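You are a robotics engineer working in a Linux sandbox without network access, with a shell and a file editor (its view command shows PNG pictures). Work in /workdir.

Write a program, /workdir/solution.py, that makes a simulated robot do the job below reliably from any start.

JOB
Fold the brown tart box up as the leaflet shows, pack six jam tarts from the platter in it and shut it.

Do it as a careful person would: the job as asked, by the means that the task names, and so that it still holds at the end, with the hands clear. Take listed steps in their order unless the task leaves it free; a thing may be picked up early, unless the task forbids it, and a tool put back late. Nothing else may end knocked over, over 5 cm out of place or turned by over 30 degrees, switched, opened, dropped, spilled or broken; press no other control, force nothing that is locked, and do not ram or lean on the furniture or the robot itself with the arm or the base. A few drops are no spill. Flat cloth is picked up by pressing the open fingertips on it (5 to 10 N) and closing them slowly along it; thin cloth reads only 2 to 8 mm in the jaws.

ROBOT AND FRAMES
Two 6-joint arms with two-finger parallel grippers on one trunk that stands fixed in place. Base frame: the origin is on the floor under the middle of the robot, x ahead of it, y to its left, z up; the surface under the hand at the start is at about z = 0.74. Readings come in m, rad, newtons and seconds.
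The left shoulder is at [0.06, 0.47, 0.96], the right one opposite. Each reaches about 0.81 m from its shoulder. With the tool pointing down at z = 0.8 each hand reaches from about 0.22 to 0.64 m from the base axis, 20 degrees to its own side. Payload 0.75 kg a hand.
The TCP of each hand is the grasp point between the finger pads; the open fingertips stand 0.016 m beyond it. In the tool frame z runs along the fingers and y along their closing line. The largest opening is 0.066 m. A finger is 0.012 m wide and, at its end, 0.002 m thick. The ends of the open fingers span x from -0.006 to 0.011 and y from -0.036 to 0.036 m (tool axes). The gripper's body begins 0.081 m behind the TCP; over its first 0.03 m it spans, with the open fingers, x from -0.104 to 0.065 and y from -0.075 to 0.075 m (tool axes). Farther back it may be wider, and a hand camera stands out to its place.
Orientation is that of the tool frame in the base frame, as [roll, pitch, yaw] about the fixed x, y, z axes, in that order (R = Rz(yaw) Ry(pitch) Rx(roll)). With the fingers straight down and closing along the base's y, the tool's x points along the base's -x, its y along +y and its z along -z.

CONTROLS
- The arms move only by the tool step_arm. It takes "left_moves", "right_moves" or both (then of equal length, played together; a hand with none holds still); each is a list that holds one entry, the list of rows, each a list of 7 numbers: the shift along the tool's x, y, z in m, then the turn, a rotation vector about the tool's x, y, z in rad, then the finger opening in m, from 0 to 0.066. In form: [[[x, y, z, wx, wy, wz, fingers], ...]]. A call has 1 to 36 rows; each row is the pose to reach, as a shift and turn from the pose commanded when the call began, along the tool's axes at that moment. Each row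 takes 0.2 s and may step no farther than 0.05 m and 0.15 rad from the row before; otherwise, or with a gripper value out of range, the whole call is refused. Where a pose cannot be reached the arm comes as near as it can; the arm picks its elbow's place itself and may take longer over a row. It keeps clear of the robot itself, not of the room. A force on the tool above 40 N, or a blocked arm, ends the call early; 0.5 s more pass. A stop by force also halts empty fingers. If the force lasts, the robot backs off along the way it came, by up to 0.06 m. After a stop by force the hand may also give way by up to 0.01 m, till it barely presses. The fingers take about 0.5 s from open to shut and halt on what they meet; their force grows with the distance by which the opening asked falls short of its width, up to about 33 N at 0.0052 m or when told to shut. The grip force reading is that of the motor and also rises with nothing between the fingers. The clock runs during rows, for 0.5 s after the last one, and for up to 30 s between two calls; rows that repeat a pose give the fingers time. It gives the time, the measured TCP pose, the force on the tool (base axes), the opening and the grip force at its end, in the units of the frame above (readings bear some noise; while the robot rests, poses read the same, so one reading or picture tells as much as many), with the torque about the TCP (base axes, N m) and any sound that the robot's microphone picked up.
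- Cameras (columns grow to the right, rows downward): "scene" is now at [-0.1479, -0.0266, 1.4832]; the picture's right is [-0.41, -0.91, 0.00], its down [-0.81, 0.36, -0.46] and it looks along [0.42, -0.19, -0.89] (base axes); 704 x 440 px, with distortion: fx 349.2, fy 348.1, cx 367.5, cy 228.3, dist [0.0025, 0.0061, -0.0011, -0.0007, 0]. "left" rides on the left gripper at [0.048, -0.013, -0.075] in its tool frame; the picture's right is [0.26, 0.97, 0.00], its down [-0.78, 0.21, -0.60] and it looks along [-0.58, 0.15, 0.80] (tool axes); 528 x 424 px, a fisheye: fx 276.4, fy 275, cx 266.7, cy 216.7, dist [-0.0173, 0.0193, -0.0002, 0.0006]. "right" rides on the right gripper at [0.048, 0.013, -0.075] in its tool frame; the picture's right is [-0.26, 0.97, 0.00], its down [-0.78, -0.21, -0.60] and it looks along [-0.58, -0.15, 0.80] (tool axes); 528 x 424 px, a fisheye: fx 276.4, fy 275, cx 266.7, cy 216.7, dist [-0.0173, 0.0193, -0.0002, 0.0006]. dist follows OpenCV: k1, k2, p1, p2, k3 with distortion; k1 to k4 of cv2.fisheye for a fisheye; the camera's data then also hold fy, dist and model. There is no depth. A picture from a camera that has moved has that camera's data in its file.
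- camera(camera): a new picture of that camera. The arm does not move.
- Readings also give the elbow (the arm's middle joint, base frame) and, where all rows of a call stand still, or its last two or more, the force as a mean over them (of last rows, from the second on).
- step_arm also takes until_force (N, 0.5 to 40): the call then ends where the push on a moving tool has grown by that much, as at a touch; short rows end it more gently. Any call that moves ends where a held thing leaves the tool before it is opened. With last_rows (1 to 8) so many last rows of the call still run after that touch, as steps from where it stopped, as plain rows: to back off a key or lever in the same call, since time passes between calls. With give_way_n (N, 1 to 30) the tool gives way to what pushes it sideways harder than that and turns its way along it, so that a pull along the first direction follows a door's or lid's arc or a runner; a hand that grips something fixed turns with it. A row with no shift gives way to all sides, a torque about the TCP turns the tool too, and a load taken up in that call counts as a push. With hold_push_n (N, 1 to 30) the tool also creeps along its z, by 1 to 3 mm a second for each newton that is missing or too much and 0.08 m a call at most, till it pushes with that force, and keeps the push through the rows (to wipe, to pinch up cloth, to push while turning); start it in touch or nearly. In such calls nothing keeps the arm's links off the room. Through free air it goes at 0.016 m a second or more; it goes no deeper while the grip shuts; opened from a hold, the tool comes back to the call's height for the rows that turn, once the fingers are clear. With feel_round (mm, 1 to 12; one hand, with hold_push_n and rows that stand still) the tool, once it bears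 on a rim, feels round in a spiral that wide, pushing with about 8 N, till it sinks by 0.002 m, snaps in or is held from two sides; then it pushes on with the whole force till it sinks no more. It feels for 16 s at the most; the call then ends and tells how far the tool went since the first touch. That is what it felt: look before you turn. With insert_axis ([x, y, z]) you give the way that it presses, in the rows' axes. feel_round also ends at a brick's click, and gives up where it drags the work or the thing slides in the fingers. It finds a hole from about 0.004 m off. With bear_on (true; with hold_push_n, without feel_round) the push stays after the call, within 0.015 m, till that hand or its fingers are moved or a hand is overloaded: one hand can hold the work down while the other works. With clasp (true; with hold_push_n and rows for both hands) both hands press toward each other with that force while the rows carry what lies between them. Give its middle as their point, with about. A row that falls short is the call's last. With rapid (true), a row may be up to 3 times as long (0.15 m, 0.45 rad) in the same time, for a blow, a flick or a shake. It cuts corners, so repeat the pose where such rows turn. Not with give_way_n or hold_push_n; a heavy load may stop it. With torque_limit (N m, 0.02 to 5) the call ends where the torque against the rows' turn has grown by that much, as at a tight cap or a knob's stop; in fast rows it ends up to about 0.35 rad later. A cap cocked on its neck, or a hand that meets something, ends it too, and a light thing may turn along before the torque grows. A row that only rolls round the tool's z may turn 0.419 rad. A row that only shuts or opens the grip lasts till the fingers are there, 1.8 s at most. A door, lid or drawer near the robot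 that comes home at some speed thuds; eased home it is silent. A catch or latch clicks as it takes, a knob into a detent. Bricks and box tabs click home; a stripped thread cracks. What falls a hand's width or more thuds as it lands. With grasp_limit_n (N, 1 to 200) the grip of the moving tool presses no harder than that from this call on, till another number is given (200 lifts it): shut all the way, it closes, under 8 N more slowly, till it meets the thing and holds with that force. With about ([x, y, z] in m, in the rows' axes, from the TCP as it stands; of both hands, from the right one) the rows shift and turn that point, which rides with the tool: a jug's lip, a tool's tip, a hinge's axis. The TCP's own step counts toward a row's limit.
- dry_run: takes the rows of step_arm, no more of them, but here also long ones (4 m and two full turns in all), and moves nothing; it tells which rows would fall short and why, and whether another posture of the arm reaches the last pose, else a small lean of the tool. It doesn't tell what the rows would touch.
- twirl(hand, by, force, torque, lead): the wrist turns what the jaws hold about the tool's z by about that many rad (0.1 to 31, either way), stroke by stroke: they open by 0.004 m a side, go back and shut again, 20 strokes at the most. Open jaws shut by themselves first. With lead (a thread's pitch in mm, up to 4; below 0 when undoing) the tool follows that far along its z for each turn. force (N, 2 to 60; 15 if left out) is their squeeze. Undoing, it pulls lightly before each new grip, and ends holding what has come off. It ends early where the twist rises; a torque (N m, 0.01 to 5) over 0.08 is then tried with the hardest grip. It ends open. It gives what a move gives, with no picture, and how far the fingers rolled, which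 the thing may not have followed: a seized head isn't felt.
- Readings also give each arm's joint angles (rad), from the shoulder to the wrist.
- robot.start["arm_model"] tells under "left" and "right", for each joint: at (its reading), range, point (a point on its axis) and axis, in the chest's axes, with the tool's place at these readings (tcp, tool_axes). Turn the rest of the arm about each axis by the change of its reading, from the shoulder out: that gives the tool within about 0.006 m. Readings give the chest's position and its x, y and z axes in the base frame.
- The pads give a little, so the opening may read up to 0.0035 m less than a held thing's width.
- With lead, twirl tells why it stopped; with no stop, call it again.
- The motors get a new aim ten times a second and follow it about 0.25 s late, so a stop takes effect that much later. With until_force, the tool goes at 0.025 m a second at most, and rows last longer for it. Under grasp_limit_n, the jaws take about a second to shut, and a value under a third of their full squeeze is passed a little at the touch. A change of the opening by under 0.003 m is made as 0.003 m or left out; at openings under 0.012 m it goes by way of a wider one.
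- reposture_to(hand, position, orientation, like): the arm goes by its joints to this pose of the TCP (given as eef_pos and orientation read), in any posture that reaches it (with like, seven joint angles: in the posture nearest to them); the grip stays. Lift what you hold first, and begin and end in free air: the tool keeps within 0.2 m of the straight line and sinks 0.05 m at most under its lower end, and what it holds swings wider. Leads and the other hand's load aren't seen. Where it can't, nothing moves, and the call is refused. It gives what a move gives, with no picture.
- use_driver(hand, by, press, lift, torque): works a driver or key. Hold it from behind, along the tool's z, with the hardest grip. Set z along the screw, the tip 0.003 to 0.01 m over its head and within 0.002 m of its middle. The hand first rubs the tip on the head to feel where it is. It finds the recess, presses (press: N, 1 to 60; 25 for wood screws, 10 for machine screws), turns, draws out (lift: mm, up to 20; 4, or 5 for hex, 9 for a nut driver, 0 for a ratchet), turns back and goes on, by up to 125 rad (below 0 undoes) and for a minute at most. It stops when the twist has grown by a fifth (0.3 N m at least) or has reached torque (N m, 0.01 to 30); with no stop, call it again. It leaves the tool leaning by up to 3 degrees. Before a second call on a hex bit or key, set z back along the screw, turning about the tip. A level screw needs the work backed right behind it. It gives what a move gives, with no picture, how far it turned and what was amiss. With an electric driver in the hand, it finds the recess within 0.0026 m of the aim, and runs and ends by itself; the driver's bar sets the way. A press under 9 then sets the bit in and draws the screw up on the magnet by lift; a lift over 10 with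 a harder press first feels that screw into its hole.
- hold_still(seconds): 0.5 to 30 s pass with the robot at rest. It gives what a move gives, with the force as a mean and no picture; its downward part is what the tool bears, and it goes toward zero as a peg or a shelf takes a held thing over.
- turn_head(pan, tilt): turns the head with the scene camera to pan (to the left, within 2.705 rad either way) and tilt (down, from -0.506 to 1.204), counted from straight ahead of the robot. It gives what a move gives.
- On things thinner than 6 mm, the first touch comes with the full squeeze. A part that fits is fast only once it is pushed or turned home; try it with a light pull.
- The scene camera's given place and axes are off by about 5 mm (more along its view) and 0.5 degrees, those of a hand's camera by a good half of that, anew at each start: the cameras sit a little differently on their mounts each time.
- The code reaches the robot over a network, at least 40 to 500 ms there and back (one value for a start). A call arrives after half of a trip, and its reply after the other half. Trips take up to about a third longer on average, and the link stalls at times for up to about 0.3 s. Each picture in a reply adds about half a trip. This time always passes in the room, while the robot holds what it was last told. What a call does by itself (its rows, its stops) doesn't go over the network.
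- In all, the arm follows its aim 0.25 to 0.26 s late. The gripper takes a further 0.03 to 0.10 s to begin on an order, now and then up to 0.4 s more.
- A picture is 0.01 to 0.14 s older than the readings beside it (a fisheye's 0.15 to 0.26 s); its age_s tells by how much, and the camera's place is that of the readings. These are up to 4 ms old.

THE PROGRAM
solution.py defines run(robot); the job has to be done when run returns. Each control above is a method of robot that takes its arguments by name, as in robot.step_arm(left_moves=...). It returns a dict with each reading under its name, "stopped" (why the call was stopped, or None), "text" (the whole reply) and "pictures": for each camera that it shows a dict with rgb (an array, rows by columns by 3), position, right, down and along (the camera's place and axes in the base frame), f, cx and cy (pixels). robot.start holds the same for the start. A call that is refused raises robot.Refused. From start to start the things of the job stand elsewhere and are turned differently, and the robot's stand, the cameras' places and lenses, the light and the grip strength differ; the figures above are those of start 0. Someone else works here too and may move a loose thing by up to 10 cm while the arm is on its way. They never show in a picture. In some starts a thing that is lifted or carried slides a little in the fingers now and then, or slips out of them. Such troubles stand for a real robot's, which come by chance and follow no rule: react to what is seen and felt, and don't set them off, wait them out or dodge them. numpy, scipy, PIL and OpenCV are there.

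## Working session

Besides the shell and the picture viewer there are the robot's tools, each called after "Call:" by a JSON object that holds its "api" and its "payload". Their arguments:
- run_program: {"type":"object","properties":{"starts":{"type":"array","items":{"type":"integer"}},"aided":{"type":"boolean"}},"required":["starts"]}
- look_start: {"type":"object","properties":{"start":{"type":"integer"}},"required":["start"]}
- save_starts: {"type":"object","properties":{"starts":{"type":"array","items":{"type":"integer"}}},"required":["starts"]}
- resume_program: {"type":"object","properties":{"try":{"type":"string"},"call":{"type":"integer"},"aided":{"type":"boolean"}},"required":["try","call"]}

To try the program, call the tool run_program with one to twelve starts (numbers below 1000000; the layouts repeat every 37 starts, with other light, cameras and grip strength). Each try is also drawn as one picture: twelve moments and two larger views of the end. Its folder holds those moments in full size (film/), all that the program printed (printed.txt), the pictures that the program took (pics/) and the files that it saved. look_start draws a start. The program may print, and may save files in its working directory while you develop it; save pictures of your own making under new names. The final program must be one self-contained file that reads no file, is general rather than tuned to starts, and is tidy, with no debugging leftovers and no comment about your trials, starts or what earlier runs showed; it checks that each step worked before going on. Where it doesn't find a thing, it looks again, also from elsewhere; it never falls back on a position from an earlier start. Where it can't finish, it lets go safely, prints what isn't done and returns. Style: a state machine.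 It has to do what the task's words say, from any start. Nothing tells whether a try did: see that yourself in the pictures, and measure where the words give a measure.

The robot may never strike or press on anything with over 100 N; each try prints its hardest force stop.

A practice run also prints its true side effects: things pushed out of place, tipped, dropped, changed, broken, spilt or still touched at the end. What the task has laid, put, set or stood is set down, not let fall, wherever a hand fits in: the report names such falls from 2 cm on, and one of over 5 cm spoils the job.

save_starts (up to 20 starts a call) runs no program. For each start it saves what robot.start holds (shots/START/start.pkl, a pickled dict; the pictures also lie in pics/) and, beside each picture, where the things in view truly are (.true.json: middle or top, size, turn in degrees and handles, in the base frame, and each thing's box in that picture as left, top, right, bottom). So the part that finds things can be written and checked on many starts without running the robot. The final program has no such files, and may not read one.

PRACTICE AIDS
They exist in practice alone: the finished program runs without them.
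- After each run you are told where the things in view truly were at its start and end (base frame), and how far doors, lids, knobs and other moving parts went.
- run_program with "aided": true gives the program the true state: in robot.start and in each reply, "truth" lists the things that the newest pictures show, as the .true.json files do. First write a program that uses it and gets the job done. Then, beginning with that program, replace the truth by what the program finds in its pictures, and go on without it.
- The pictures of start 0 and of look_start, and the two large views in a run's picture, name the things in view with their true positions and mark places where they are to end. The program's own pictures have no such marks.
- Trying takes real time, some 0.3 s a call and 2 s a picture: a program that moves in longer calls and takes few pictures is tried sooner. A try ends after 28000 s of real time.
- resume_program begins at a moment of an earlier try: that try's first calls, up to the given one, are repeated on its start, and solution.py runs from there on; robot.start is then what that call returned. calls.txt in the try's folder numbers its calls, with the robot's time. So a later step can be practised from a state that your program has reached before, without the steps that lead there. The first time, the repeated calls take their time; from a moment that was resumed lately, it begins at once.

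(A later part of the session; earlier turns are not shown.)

```bash
cd /workdir; ls; wc -l dev/*.py
```

```text
dev
pics
runs
shots
solution.py
start0
    32 dev/ba.py
    83 dev/ba2.py
    29 dev/base.py
    25 dev/cam.py
    40 dev/dbg.py
    36 dev/ex.py
    27 dev/feas.py
    55 dev/fit0.py
    26 dev/kin.py
    13 dev/lib.py
    12 dev/mont.py
   325 dev/ops.py
   215 dev/ops2.py
   125 dev/p1_geometry.py
   115 dev/p2_box.py
   317 dev/p3_vision.py
   206 dev/p4_motion.py
    97 dev/p5_room.py
   146 dev/p6_work.py
    34 dev/p7_scene.py
  1958 total
```

```bash
cd /workdir/dev; cat p1_geometry.py p2_box.py
```

```text
import copy
import itertools

import cv2
import numpy as np
from scipy.ndimage import map_coordinates
from scipy.spatial import cKDTree
from scipy.spatial.transform import Rotation

# ---------------------------------------------------------------- geometry

MM = 0.001
DEG = np.pi / 180
EX, EY, EZ = np.eye(3)
TABLE_Z = 0.74


def unit(v):
    v = np.asarray(v, float)
    return v / (np.linalg.norm(v, axis=-1, keepdims=True) + 1e-12)


def cross(a, b):
    a, b = np.asarray(a), np.asarray(b)
    return a[..., [1, 2, 0]] * b[..., [2, 0, 1]] - a[..., [2, 0, 1]] * b[..., [1, 2, 0]]


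def rot(vector):
    return cv2.Rodrigues(np.asarray(vector, float))[0]


def rotvec(matrix):
    return Rotation.from_matrix(matrix).as_rotvec()


def rot_y(a):
    c, s = np.cos(a), np.sin(a)
    return np.array([[c, 0, s], [0, 1.0, 0], [-s, 0, c]])


def rot_z(a):
    c, s = np.cos(a), np.sin(a)
    return np.array([[c, -s, 0], [s, c, 0], [0, 0, 1.0]])


def wrap(angle, period=2 * np.pi):
    return (angle + period / 2) % period - period / 2


def tool_axes(along, closing):
    """Tool orientation with the fingers along one vector, closing along another."""
    z = unit(along)
    y = unit(closing - z * (z @ closing))
    return np.column_stack([cross(y, z), y, z])


DOWN = tool_axes(-EZ, EY)

# ---------------------------------------------------------------- arm kinematics

HANDS = ("left", "right")
SIDE = {"left": 1.0, "right": -1.0}
OTHER = {"left": "right", "right": "left"}
JOINT_MIN = np.array([-3.05, -1.81, 0.30, -3.05, -1.83, -3.05])
JOINT_MAX = np.array([3.05, 1.22, 3.10, 3.05, 2.19, 3.05])
UPPER_ARM = np.array([0.0595, 0.0, 0.3])
FOREARM = 0.3
WRIST_TO_TCP = 0.1998


def shoulder(hand):
    return np.array([0.06, 0.47 * SIDE[hand], 0.96])


def chain(hand, q):
    """TCP position and axes, then a point on each joint's axis and that axis."""
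    k, top = -SIDE[hand], shoulder(hand)
    r0 = rot_z(k * q[0])
    r2 = r0 @ rot_y(q[1] + q[2])
    elbow = top + r0 @ rot_y(q[1]) @ UPPER_ARM
    wrist = elbow + r2[:, 2] * FOREARM
    r3 = r2 @ rot_z(k * q[3])
    r5 = r3 @ rot_y(q[4]) @ rot_z(k * q[5])
    points = np.array([top, top, elbow, wrist, wrist, wrist])
    axes = np.array([k * EZ, r0[:, 1], r0[:, 1], k * r2[:, 2], r3[:, 1], k * r5[:, 2]])
    return wrist + r5[:, 2] * WRIST_TO_TCP, r5, points, axes


def forward(hand, q):
    return chain(hand, q)[:2]


def inverse(hand, position, axes, like=None):
    """Joint angles for a pose, with the wrist posture nearest to `like`."""
    k = -SIDE[hand]
    w = position - axes[:, 2] * WRIST_TO_TCP - shoulder(hand)
    a, crank = np.linalg.norm(UPPER_ARM), np.arctan2(UPPER_ARM[0], UPPER_ARM[2])
    bend = np.arccos(np.clip((w @ w - a * a - FOREARM ** 2) / (2 * a * FOREARM), -1, 1))
    yaw = np.arctan2(w[1], w[0])
    q1 = (np.arctan2(np.hypot(w[0], w[1]), w[2]) - crank
          - np.arctan2(FOREARM * np.sin(bend), a + FOREARM * np.cos(bend)))
    q2 = bend + crank
    m = (rot_z(yaw) @ rot_y(q1 + q2)).T @ axes
    options = [np.array([k * yaw, q1, q2, k * np.arctan2(s * m[1, 2], s * m[0, 2]),
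                         s * np.arccos(np.clip(m[2, 2], -1, 1)),
                         k * np.arctan2(s * m[2, 1], -s * m[2, 0])]) for s in (1, -1)]
    if like is None:
        return min(options, key=lambda q: abs(q[3]))
    return min((like + wrap(q - like) for q in options), key=lambda q: abs(q - like).sum())


def joint_margin(q):
    return min((q - JOINT_MIN).min(), (JOINT_MAX - q).min())


def gravity_torque(hand, q):
    """Rough torque of the links' weight about each joint."""
    _, axes, points, joint_axes = chain(hand, q)
    masses = ((0.8, (points[1] + points[2]) / 2, 2), (0.9, 0.4 * points[2] + 0.6 * points[3], 3),
              (0.9, points[3] + 0.09 * axes[:, 2], 6))
    torque = np.zeros(6)
    for mass, centre, joints in masses:
        torque[:joints] += (cross(centre - points, -9.8 * mass * EZ) * joint_axes).sum(1)[:joints]
    return torque

# ---------------------------------------------------------------- the box
# Box frame: origin in the middle of the floor panel, halfway through the card;
# y points to the front wall, z up.  "Far" is the +x side, "near" the -x side.

HALF_CARD = 1.5 * MM
SIDE_X, EAR_Y, FRONT_Y, TOP_Y, INNER_Y = 96.5, 98.2, 101.7, 144.7, 151.5
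BACK_Y, LID_Y, FLAP_Y, WING_X = -101.6, -145.0, -338.5, 91.8


class Panel:
    """A stiff piece of the blank.  The outline is in mm, as it lies flat."""

    def __init__(self, parent, pivot, axis, outline, creases):
        self.parent = parent
        self.pivot = np.array([*pivot, 0.0]) * MM
        self.axis = np.array([*axis, 0.0])
        self.outline = np.array(outline, float) * MM
        self.creases = creases          # sides of the outline that are not cut edges


def make_panels():
    def both(half):
        return half + [(-x, y) for x, y in reversed(half)]

    panels = {
        "floor": Panel(None, (0, 0), (1, 0), both([(SIDE_X, FRONT_Y), (SIDE_X, BACK_Y)]), (0, 1, 2, 3)),
        "front": Panel("floor", (0, FRONT_Y), (1, 0), both([(98.5, TOP_Y), (98.5, FRONT_Y)]), (1, 3)),
        "top": Panel("front", (0, TOP_Y), (1, 0), both([(94, INNER_Y), (94, TOP_Y)]), (1, 3)),
        "inner": Panel("top", (0, INNER_Y), (1, 0), both(
            [(37, 192.8), (39, 195.8), (67, 195.8), (69, 192.8), (91.3, 192.8), (94, INNER_Y)]), (5,)),
        "back": Panel("floor", (0, BACK_Y), (-1, 0), both([(SIDE_X, BACK_Y), (SIDE_X, LID_Y)]), (1, 3)),
        "lid": Panel("back", (0, LID_Y), (-1, 0), both([(WING_X, LID_Y), (WING_X, FLAP_Y)]), (0, 1, 2, 3)),
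        "flap": Panel("lid", (0, FLAP_Y), (-1, 0), both([(87.6, FLAP_Y), (75.6, -373.8)]), (3,)),
    }
    for name, s in (("far", 1), ("near", -1)):
        def half(parent, pivot, axis, outline, creases):
            return Panel(parent, (s * pivot[0], pivot[1]), axis, [(s * x, y) for x, y in outline], creases)

        side = name + " side"
        panels[side] = half("floor", (SIDE_X, 0), (0, -s), [
            (SIDE_X, EAR_Y), (140, EAR_Y), (140, -EAR_Y), (SIDE_X, -EAR_Y)], (0, 2, 3))
        panels[name + " front ear"] = half(side, (119, EAR_Y), (1, 0), [
            (100, EAR_Y), (100, 154.3), (128, 154.3), (138.1, 134.3), (138.1, EAR_Y)], (4,))
        panels[name + " back ear"] = half(side, (119, -EAR_Y), (-1, 0), [
            (100, -EAR_Y), (100, -149.6), (128, -149.6), (138.1, -129.4), (138.1, -EAR_Y)], (4,))
        panels[name + " wing"] = half("lid", (WING_X, -240), (0, -s), [
            (WING_X, -151), (102.4, -154.5), (111.9, -162.9), (127.3, -189), (127.3, -318.7),
            (WING_X, -333)], (5,))
    return panels


PANELS = make_panels()
NAMES = list(PANELS)
FOLDS = NAMES[1:]
SLOTS = [np.array([(s * 35, 92.8), (s * 71.5, 92.8), (s * 71.5, 97.2), (s * 35, 97.2)]) * MM for s in (1, -1)]


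def panel_poses(origin, axes, angles):
    """For each panel the (R, t) that takes its flat coordinates to the base frame."""
    poses = {"floor": (axes, origin)}
    for name in FOLDS:
        panel = PANELS[name]
        r, t = poses[panel.parent]
        turn = rot(panel.axis * angles.get(name, 0.0))
        poses[name] = (r @ turn, t + r @ (panel.pivot - turn @ panel.pivot))
    return poses


def inside(outline, points, margin=0.0):
    """Which 2-D points lie within the convex hull of an outline, by at least a margin."""
    hull = cv2.convexHull(outline.astype(np.float32))[:, 0].astype(float)
    along = unit(np.roll(hull, -1, 0) - hull)
    inward = along[:, ::-1] * [-1, 1]
    return (points @ inward.T - (hull * inward).sum(1) > margin).all(1)


def sample_cut_edges():
    """Points along all cut edges: panel, edge number, flat position and outward normal."""
    rings = [(name, p.outline, p.creases, 1) for name, p in PANELS.items()]
    rings += [("floor", slot, (), -1) for slot in SLOTS]
    rows, edge = [], 0
    for name, outline, creases, sense in rings:
        following = np.roll(outline, -1, 0)
        sense *= np.sign((outline[:, 0] * following[:, 1] - outline[:, 1] * following[:, 0]).sum())
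        for i, (a, b) in enumerate(zip(outline, following)):
            length = np.linalg.norm(b - a)
            if i in creases or length < 4.2 * MM:
                continue
            normal = sense * unit(b - a)[::-1] * [1, -1]
            count = max(1, int(length / (4 * MM)))
            rows += [(NAMES.index(name), edge, *(a + (b - a) * (k + 0.5) / count), 0, *normal, 0)
                     for k in range(count)]
            edge += 1
    rows = np.array(rows)
    return rows[:, 0].astype(int), rows[:, 1].astype(int), rows[:, 2:5], rows[:, 5:8]


EDGE_PANEL, EDGE_NUMBER, EDGE_POINT, EDGE_NORMAL = sample_cut_edges()


def first_hit(poses, eye, directions):
    """For rays from the eye: the distance to the nearest panel's face, and that panel."""
    best, which = np.full(len(directions), np.inf), np.full(len(directions), -1)
    for i, name in enumerate(NAMES):
        r, t = poses[name]
        start, d = (eye - t) @ r, directions @ r
        with np.errstate(divide="ignore", invalid="ignore"):
            reach = (np.sign(start[2]) * HALF_CARD - start[2]) / d[:, 2]
            spot = start[:2] + d[:, :2] * reach[:, None]
            hit = (reach > 0) & (reach < best) & inside(PANELS[name].outline, spot)
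            if name == "floor":
                hit &= ~inside(SLOTS[0], spot) & ~inside(SLOTS[1], spot)
        best[hit], which[hit] = reach[hit], i
    return best, which
```

```bash
cd /workdir/dev; cat p3_vision.py
```

```text
# ---------------------------------------------------------------- pictures

class Picture:
    """One picture with its lens, and the maps that edges are looked for in."""

    def __init__(self, camera, data, joints=None, tool=None):
        self.camera, self.joints = camera, joints
        self.rgb = np.asarray(data["rgb"])
        self.focal = np.array([data["f"], data["fy"]])
        self.centre = np.array([data["cx"], data["cy"]])
        self.dist = np.asarray(data["dist"], float)
        self.fisheye = data["model"] == "fisheye"
        self.eye = np.asarray(data["position"], float)
        u, _, vt = np.linalg.svd(np.column_stack([data["right"], data["down"], data["along"]]))
        self.axes = u @ vt
        if tool is None:
            self.mount = (self.eye, self.axes)
        else:
            self.mount = (tool[1].T @ (self.eye - tool[0]), tool[1].T @ self.axes)
        smooth = cv2.GaussianBlur(self.rgb.astype(np.float32), (0, 0), 0.7) + 6
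        self.light = np.log(smooth[..., :2].mean(2))
        self.warmth = np.log(smooth[..., 0] / smooth[..., 1])
        dark = (smooth.max(2) < 0.42 * np.percentile(smooth.max(2), 85)).astype(np.uint8)
        dark = cv2.morphologyEx(dark, cv2.MORPH_OPEN, np.ones((5, 5), np.uint8))
        self.clear = 1.0 - cv2.dilate(dark, np.ones((5, 5), np.uint8))

    def project(self, points):
        c = (np.asarray(points, float) - self.eye) @ self.axes
        d = self.dist
        if self.fisheye:
            r = np.hypot(c[..., 0], c[..., 1]) + 1e-12
            angle = np.minimum(np.arctan2(r, c[..., 2]), 1.6)
            a2 = angle ** 2
            xy = c[..., :2] * (angle * (1 + a2 * (d[0] + a2 * (d[1] + a2 * (d[2] + a2 * d[3])))) / r)[..., None]
        else:
            x, y = np.moveaxis(c[..., :2] / np.maximum(c[..., 2:], 1e-3), -1, 0)
            r2 = x * x + y * y
            k = 1 + r2 * (d[0] + r2 * (d[1] + r2 * d[4]))
            xy = np.stack([x * k + 2 * d[2] * x * y + d[3] * (r2 + 2 * x * x),
                           y * k + d[2] * (r2 + 2 * y * y) + 2 * d[3] * x * y], -1)
        return xy * self.focal + self.centre

    def rays(self, pixels):
        matrix = np.array([[self.focal[0], 0, self.centre[0]], [0, self.focal[1], self.centre[1]], [0, 0, 1]])
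        undistort = cv2.fisheye.undistortPoints if self.fisheye else cv2.undistortPoints
        flat = undistort(np.asarray(pixels, float).reshape(-1, 1, 2), matrix, self.dist).reshape(-1, 2)
        return unit(np.c_[flat, np.ones(len(flat))] @ self.axes.T)

    def plan_view(self, layer, xs, ys, z):
        """A map of the picture as seen from straight above; rows follow xs, columns ys."""
        grid = np.stack([*np.meshgrid(xs, ys, indexing="ij"), np.full((len(xs), len(ys)), z)], -1)
        pixels = self.project(grid).astype(np.float32)
        return cv2.remap(layer, pixels[..., 0], pixels[..., 1], cv2.INTER_LINEAR)


def read_map(layer, pixels):
    return map_coordinates(layer, [pixels[..., 1], pixels[..., 0]], order=1, cval=0.0)


def find_flat_blank(picture):
    """Place and turn of the flat blank, by matching its outline; and how well it matches."""
    step = 4 * MM
    xs, ys = np.arange(-0.1, 1.1, step), np.arange(-1.1, 0.8, step)
    seen = picture.plan_view(picture.clear.astype(np.float32), xs, ys, TABLE_Z) > 0.99
    warmth = picture.plan_view(picture.warmth, xs, ys, TABLE_Z)
    light = picture.plan_view(picture.light, xs, ys, TABLE_Z)
    bench = seen & ((xs > 0.25) & (xs < 0.65))[:, None] & (abs(ys + 0.15) < 0.55)
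    table_warmth = np.percentile(warmth[bench], 25)
    table = seen & (warmth < table_warmth + 0.12)
    card = seen & (abs(warmth - table_warmth - 0.32) < 0.17) & (light > np.median(light[table & bench]) - 0.25)
    evidence = (card.astype(np.float32) - table)
    best, size = (-np.inf, None, None), 104
    for yaw in np.arange(-180, 180, 3) * DEG:
        shape = np.zeros((2 * size + 1, 2 * size + 1), np.uint8)
        for panel in PANELS.values():
            corners = (panel.outline @ rot_z(yaw)[:2, :2].T / step + size)[:, ::-1]
            cv2.fillPoly(shape, [np.round(corners * 8).astype(np.int32)], 1, shift=3)
        pattern = 2.0 * shape - cv2.dilate(shape, np.ones((11, 11), np.uint8))
        score = cv2.filter2D(evidence, -1, (pattern / abs(pattern).sum()).astype(np.float32),
                             borderType=cv2.BORDER_CONSTANT)
        i, j = np.unravel_index(score.argmax(), score.shape)
        if score[i, j] > best[0]:
            best = (float(score[i, j]), np.array([xs[i], ys[j]]), yaw)
    return best


# ---------------------------------------------------------------- the estimate

SCENE = slice(0, 6)
OFFSETS = {"left": slice(6, 12), "right": slice(20, 26)}
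FLEX = {"left": slice(12, 14), "right": slice(26, 28)}
MOUNT = {"left": slice(14, 20), "right": slice(28, 34)}
BOX = slice(34, 40)
ANGLE = {name: 40 + i for i, name in enumerate(FOLDS)}
STATES = 40 + len(FOLDS)
# The outline of a finger's end as the hand's camera sees it: tool x and z, in the plane of its pad.
FINGER_BESIDE_CAMERA = np.array([(19.2, -11.5), (9.3, 16.2), (-1.0, 16.3), (-2.4, 2.8)]) * MM
FINGER_ACROSS = np.array([(14.6, -1.3), (9.3, 16.2), (-1.0, 16.3), (-3.7, 4.1)]) * MM


class Estimate:
    """A Kalman filter over the cameras' and joints' errors, the box's pose and its folds."""

    def __init__(self):
        self.x = np.zeros(STATES)
        spread = np.full(STATES, 1e-4)
        spread[SCENE] = [6 * MM] * 3 + [0.6 * DEG] * 3
        for hand in HANDS:
            spread[OFFSETS[hand]] = np.array([1.5, 1, 1, 4, 2, 2]) * DEG
            spread[FLEX[hand]] = 0.05 * DEG
            self.x[FLEX[hand]] = np.array([0.01, -0.12]) * DEG
            spread[MOUNT[hand]] = [2.5 * MM] * 3 + [0.3 * DEG] * 3
        self.cov = np.diag(spread ** 2)
        self.x[BOX][2] = TABLE_Z + HALF_CARD

    # -- the arms and cameras

    def joint_error(self, hand, q):
        error = self.x[OFFSETS[hand]].copy()
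        error[1:3] += self.x[FLEX[hand]] * gravity_torque(hand, q)[1:3]
        return error

    def true_joints(self, hand, reading):
        return reading + self.joint_error(hand, reading)

    def reading_for(self, hand, q):
        return q - self.joint_error(hand, q - self.x[OFFSETS[hand]])

    def place_camera(self, picture, jitter=np.zeros(6)):
        """Sets the picture's true pose; returns how its shift and turn follow the states."""
        follow = np.zeros((6, STATES))
        eye, axes = picture.mount
        if picture.camera == "scene":
            eye, axes = eye + self.x[SCENE][:3], rot(self.x[SCENE][3:]) @ axes
            follow[:, SCENE] = np.eye(6)
        else:
            hand = picture.camera
            tcp, tool, points, joint_axes = chain(hand, self.true_joints(hand, picture.joints))
            mount = self.x[MOUNT[hand]]
            eye, axes = tcp + tool @ (eye + mount[:3]), tool @ rot(mount[3:]) @ axes
            jacobian = np.r_[cross(joint_axes, eye - points).T, joint_axes.T]
            follow[:, OFFSETS[hand]] = jacobian
            follow[:, FLEX[hand]] = (jacobian * gravity_torque(hand, picture.joints))[:, 1:3]
            follow[:, MOUNT[hand]] = np.kron(np.eye(2), tool)
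        picture.eye, picture.axes = eye + jitter[:3], rot(jitter[3:]) @ axes
        return follow

    def fit_fingers(self, picture, width):
        """Learns how a hand's camera sits from where it sees the fingertips."""
        hand, mount = picture.camera, MOUNT[picture.camera]
        found = 0
        for side, outline in ((-SIDE[hand], FINGER_BESIDE_CAMERA), (SIDE[hand], FINGER_ACROSS)):
            corners = np.insert(outline, 1, side * width / 2, axis=1)

            def seen(error):
                picture.eye, picture.axes = picture.mount[0] + error[:3], rot(error[3:]) @ picture.mount[1]
                return picture.project(corners)

            pixels = seen(self.x[mount])
            along = np.linspace(0.1, 0.9, 9)[:, None]
            points = np.concatenate([a + (b - a) * along for a, b in zip(pixels, pixels[1:])])
            normals = np.repeat(unit(np.diff(pixels, axis=0))[:, ::-1] * [1, -1], len(along), axis=0)
            normals *= np.sign(((points - (pixels[0] + pixels[3]) / 2) * normals).sum(1))[:, None]
            shift, score = np.zeros(2), 0
            for reach, step, layer, most in ((28, 1, picture.light, 0.7), (1.5, 0.15, np.exp(picture.light), 255)):
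                grid = shift + np.array(list(itertools.product(np.arange(-reach, reach + step / 2, step), repeat=2)))
                spots = points + grid[:, None]
                scores = np.clip(read_map(layer, spots + step ** 0.2 * 1.4 * normals)
                                 - read_map(layer, spots - step ** 0.2 * 1.4 * normals), 0, most).mean(1)
                shift, score = grid[scores.argmax()], score or scores.max()
            if score < 0.55:
                continue
            jacobian = np.zeros((2, STATES))
            jacobian[:, mount] = np.column_stack([(seen(self.x[mount] + 1e-5 * e) - pixels)[1:3].mean(0) / 1e-5
                                                  for e in np.eye(6)])
            gain = self.cov @ jacobian.T @ np.linalg.inv(jacobian @ self.cov @ jacobian.T + 0.7 ** 2 * np.eye(2))
            self.x += gain @ shift
            self.cov -= gain @ jacobian @ self.cov
            found += 1
        self.place_camera(picture)
        return found

    # -- the box

    @property
    def origin(self):
        return self.x[BOX][:3].copy()

    @property
    def yaw(self):
        return self.x[BOX][5]

    @property
    def axes(self):
        return rot([*self.x[BOX][3:5], 0]) @ rot_z(self.yaw)

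    def angle(self, fold):
        return self.x[ANGLE[fold]]

    def poses(self, **angles):
        return panel_poses(self.origin, self.axes, {name: self.angle(name) for name in FOLDS})

    def forget(self, index, value, spread):
        self.x[index] = value
        self.cov[index, :] = self.cov[:, index] = 0
        self.cov[index, index] = spread ** 2

    def put_box(self, xy, yaw, spread, turn_spread):
        for k, value, s in ((0, xy[0], spread), (1, xy[1], spread), (5, yaw, turn_spread)):
            self.forget(BOX.start + k, value, s)

    def loosen_box(self, shift, turn):
        for k, s in ((0, shift), (1, shift), (5, turn)):
            self.cov[BOX.start + k, BOX.start + k] += s * s

    # -- fitting the model to a picture

    def visible_edges(self, picture):
        """The model's cut-edge points that the picture should show."""
        poses = self.poses()
        turn = np.array([poses[name][0] for name in NAMES])[EDGE_PANEL]
        shift = np.array([poses[name][1] for name in NAMES])[EDGE_PANEL]
        points = np.einsum("nij,nj->ni", turn, EDGE_POINT) + shift
        outward = np.einsum("nij,nj->ni", turn, EDGE_NORMAL)
        face = turn[:, :, 2] * np.sign(((picture.eye - points) * turn[:, :, 2]).sum(1))[:, None]
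        points = points + face * HALF_CARD
        distance = np.linalg.norm(points - picture.eye, axis=1)
        pixels = picture.project(points)
        normal = unit(picture.project(points + cross(outward, face) * MM) - pixels)[:, ::-1] * [1, -1]
        scale = ((picture.project(points + outward * MM) - pixels) * normal).sum(1)
        normal *= np.sign(scale)[:, None]
        rim = ((picture.project(points - 2 * face * HALF_CARD) - pixels) * normal).sum(1)
        seen = (read_map(picture.clear, pixels) > 0.99) & (abs(scale) > 0.15 * picture.focal[0] * MM / distance)
        seen &= first_hit(poses, picture.eye, unit(points - picture.eye))[0] > distance - 2 * MM
        index = np.flatnonzero(seen)
        beyond = picture.rays(pixels[index] + normal[index] * (np.maximum(rim[index], 0) + 3)[:, None]) \
            if len(index) else np.zeros((0, 3))
        behind = first_hit(poses, picture.eye, beyond)[1]
        return dict(index=index, points=points[index], pixels=pixels[index], normal=normal[index],
                    rim=rim[index], behind=behind, distance=distance[index])

    def edge_jacobian(self, picture, edges, follow):
        """How far each edge point moves along its normal, in pixels, per state and per jitter."""
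        points, poses = edges["points"], self.poses()
        base = picture.project(points)
        slope = np.stack([((picture.project(points + 1e-5 * e) - base) * edges["normal"]).sum(1) / 1e-5
                          for e in np.eye(3)], 1)
        by_camera = -np.c_[slope, cross(points - picture.eye, slope)]
        jacobian = by_camera @ follow
        jacobian[:, BOX] = np.c_[slope, cross(points - self.origin, slope)]
        for i, name in enumerate(NAMES):
            rows = EDGE_PANEL[edges["index"]] == i
            while name != "floor":
                (r, t), panel = poses[name], PANELS[name]
                jacobian[rows, ANGLE[name]] = cross(points[rows] - t - r @ panel.pivot, slope[rows]) @ r @ panel.axis
                name = panel.parent
        return np.c_[jacobian, by_camera]

    @staticmethod
    def edge_strength(picture, edges, offsets):
        """How much the picture looks like each edge point, at offsets along its normal."""
        normal = edges["normal"][:, None]
        pixels = edges["pixels"][:, None] + normal * offsets[..., None]

        def drop(layer, before, after):
            return read_map(layer, pixels - before * normal) - read_map(layer, pixels + after * normal)

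        rim = np.clip(edges["rim"], 0, 12)[:, None, None]
        cooler = drop(picture.warmth, 1.2, 1.2 + rim)
        darker = drop(picture.light, 1.0, 1.0)
        over_table = np.where(edges["rim"][:, None] > 1.2, np.minimum(cooler, 0.8 * darker), cooler) / 0.2
        over_card = np.where(edges["rim"][:, None] > 0.8, darker, abs(darker)) / 0.3
        strength = np.where(edges["behind"][:, None] < 0, over_table, over_card)
        clear = np.minimum(read_map(picture.clear, pixels - 2 * normal), read_map(picture.clear, pixels + 2 * normal))
        return np.maximum(strength, 0) * (clear > 0.99)

    def fit(self, picture, least=0.5, rounds=8):
        """Updates the estimate from a picture that shows at least that share of the model's edges."""
        jitter_spread = np.array([0.5 * MM] * 3 + [0.15 * DEG] * 3) * (0.3 if picture.camera == "scene" else 1)
        prior_x = np.r_[self.x, np.zeros(6)]
        prior = np.zeros((STATES + 6, STATES + 6))
        prior[:STATES, :STATES], prior[STATES:, STATES:] = self.cov, np.diag(jitter_spread ** 2)
        prior_information = np.linalg.inv(prior)
        x, cov, share = prior_x.copy(), prior, 0.0
        for k in range(rounds):
            follow = self.place_camera(picture, x[STATES:])
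            edges = self.visible_edges(picture)
            if len(edges["index"]) < 12:
                break
            jacobian = self.edge_jacobian(picture, edges, follow)
            expected = np.sqrt(((jacobian @ prior) * jacobian).sum(1))
            window = np.clip(np.minimum(2.5 * expected, 60) * 0.55 ** k, 2.5, None)
            offsets = np.linspace(-1, 1, int(np.clip(4 * window.max(), 21, 161)))[None] * window[:, None]
            strength = self.edge_strength(picture, edges, offsets)
            best = (np.minimum(strength, 0.8) + 0.2 * strength - 0.3 * (offsets / window[:, None]) ** 2).argmax(1)
            rows = np.arange(len(best))
            found = (strength[rows, best] > 0.3) & (best > 0) & (best < offsets.shape[1] - 1)
            miss = offsets[rows, best]
            numbers = EDGE_NUMBER[edges["index"]]
            noise = np.hypot(0.3, 0.3 * MM * picture.focal[0] / edges["distance"])
            weight = found / noise ** 2 / np.maximum(1, np.bincount(numbers, found)[numbers] / 4)
            step = np.zeros(len(x))
            for _ in range(4):
                robust = weight / (1 + ((miss - jacobian @ step) / (0.35 * window)) ** 2) ** 2
                information = prior_information + jacobian.T @ (jacobian * robust[:, None])
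                step = np.linalg.solve(information, jacobian.T @ (robust * miss) + prior_information @ (prior_x - x))
            x, cov = x + step, np.linalg.inv(information)
            self.x = x[:STATES].copy()
            picture.matched = found & (abs(miss - jacobian @ step) < 1.5)
            picture.edges, share = edges, picture.matched.mean()
        if share < least:
            x, cov = prior_x, prior
        self.x = x[:STATES].copy()
        self.cov = (cov[:STATES, :STATES] + cov[:STATES, :STATES].T) / 2
        self.place_camera(picture, x[STATES:])
        return share
```

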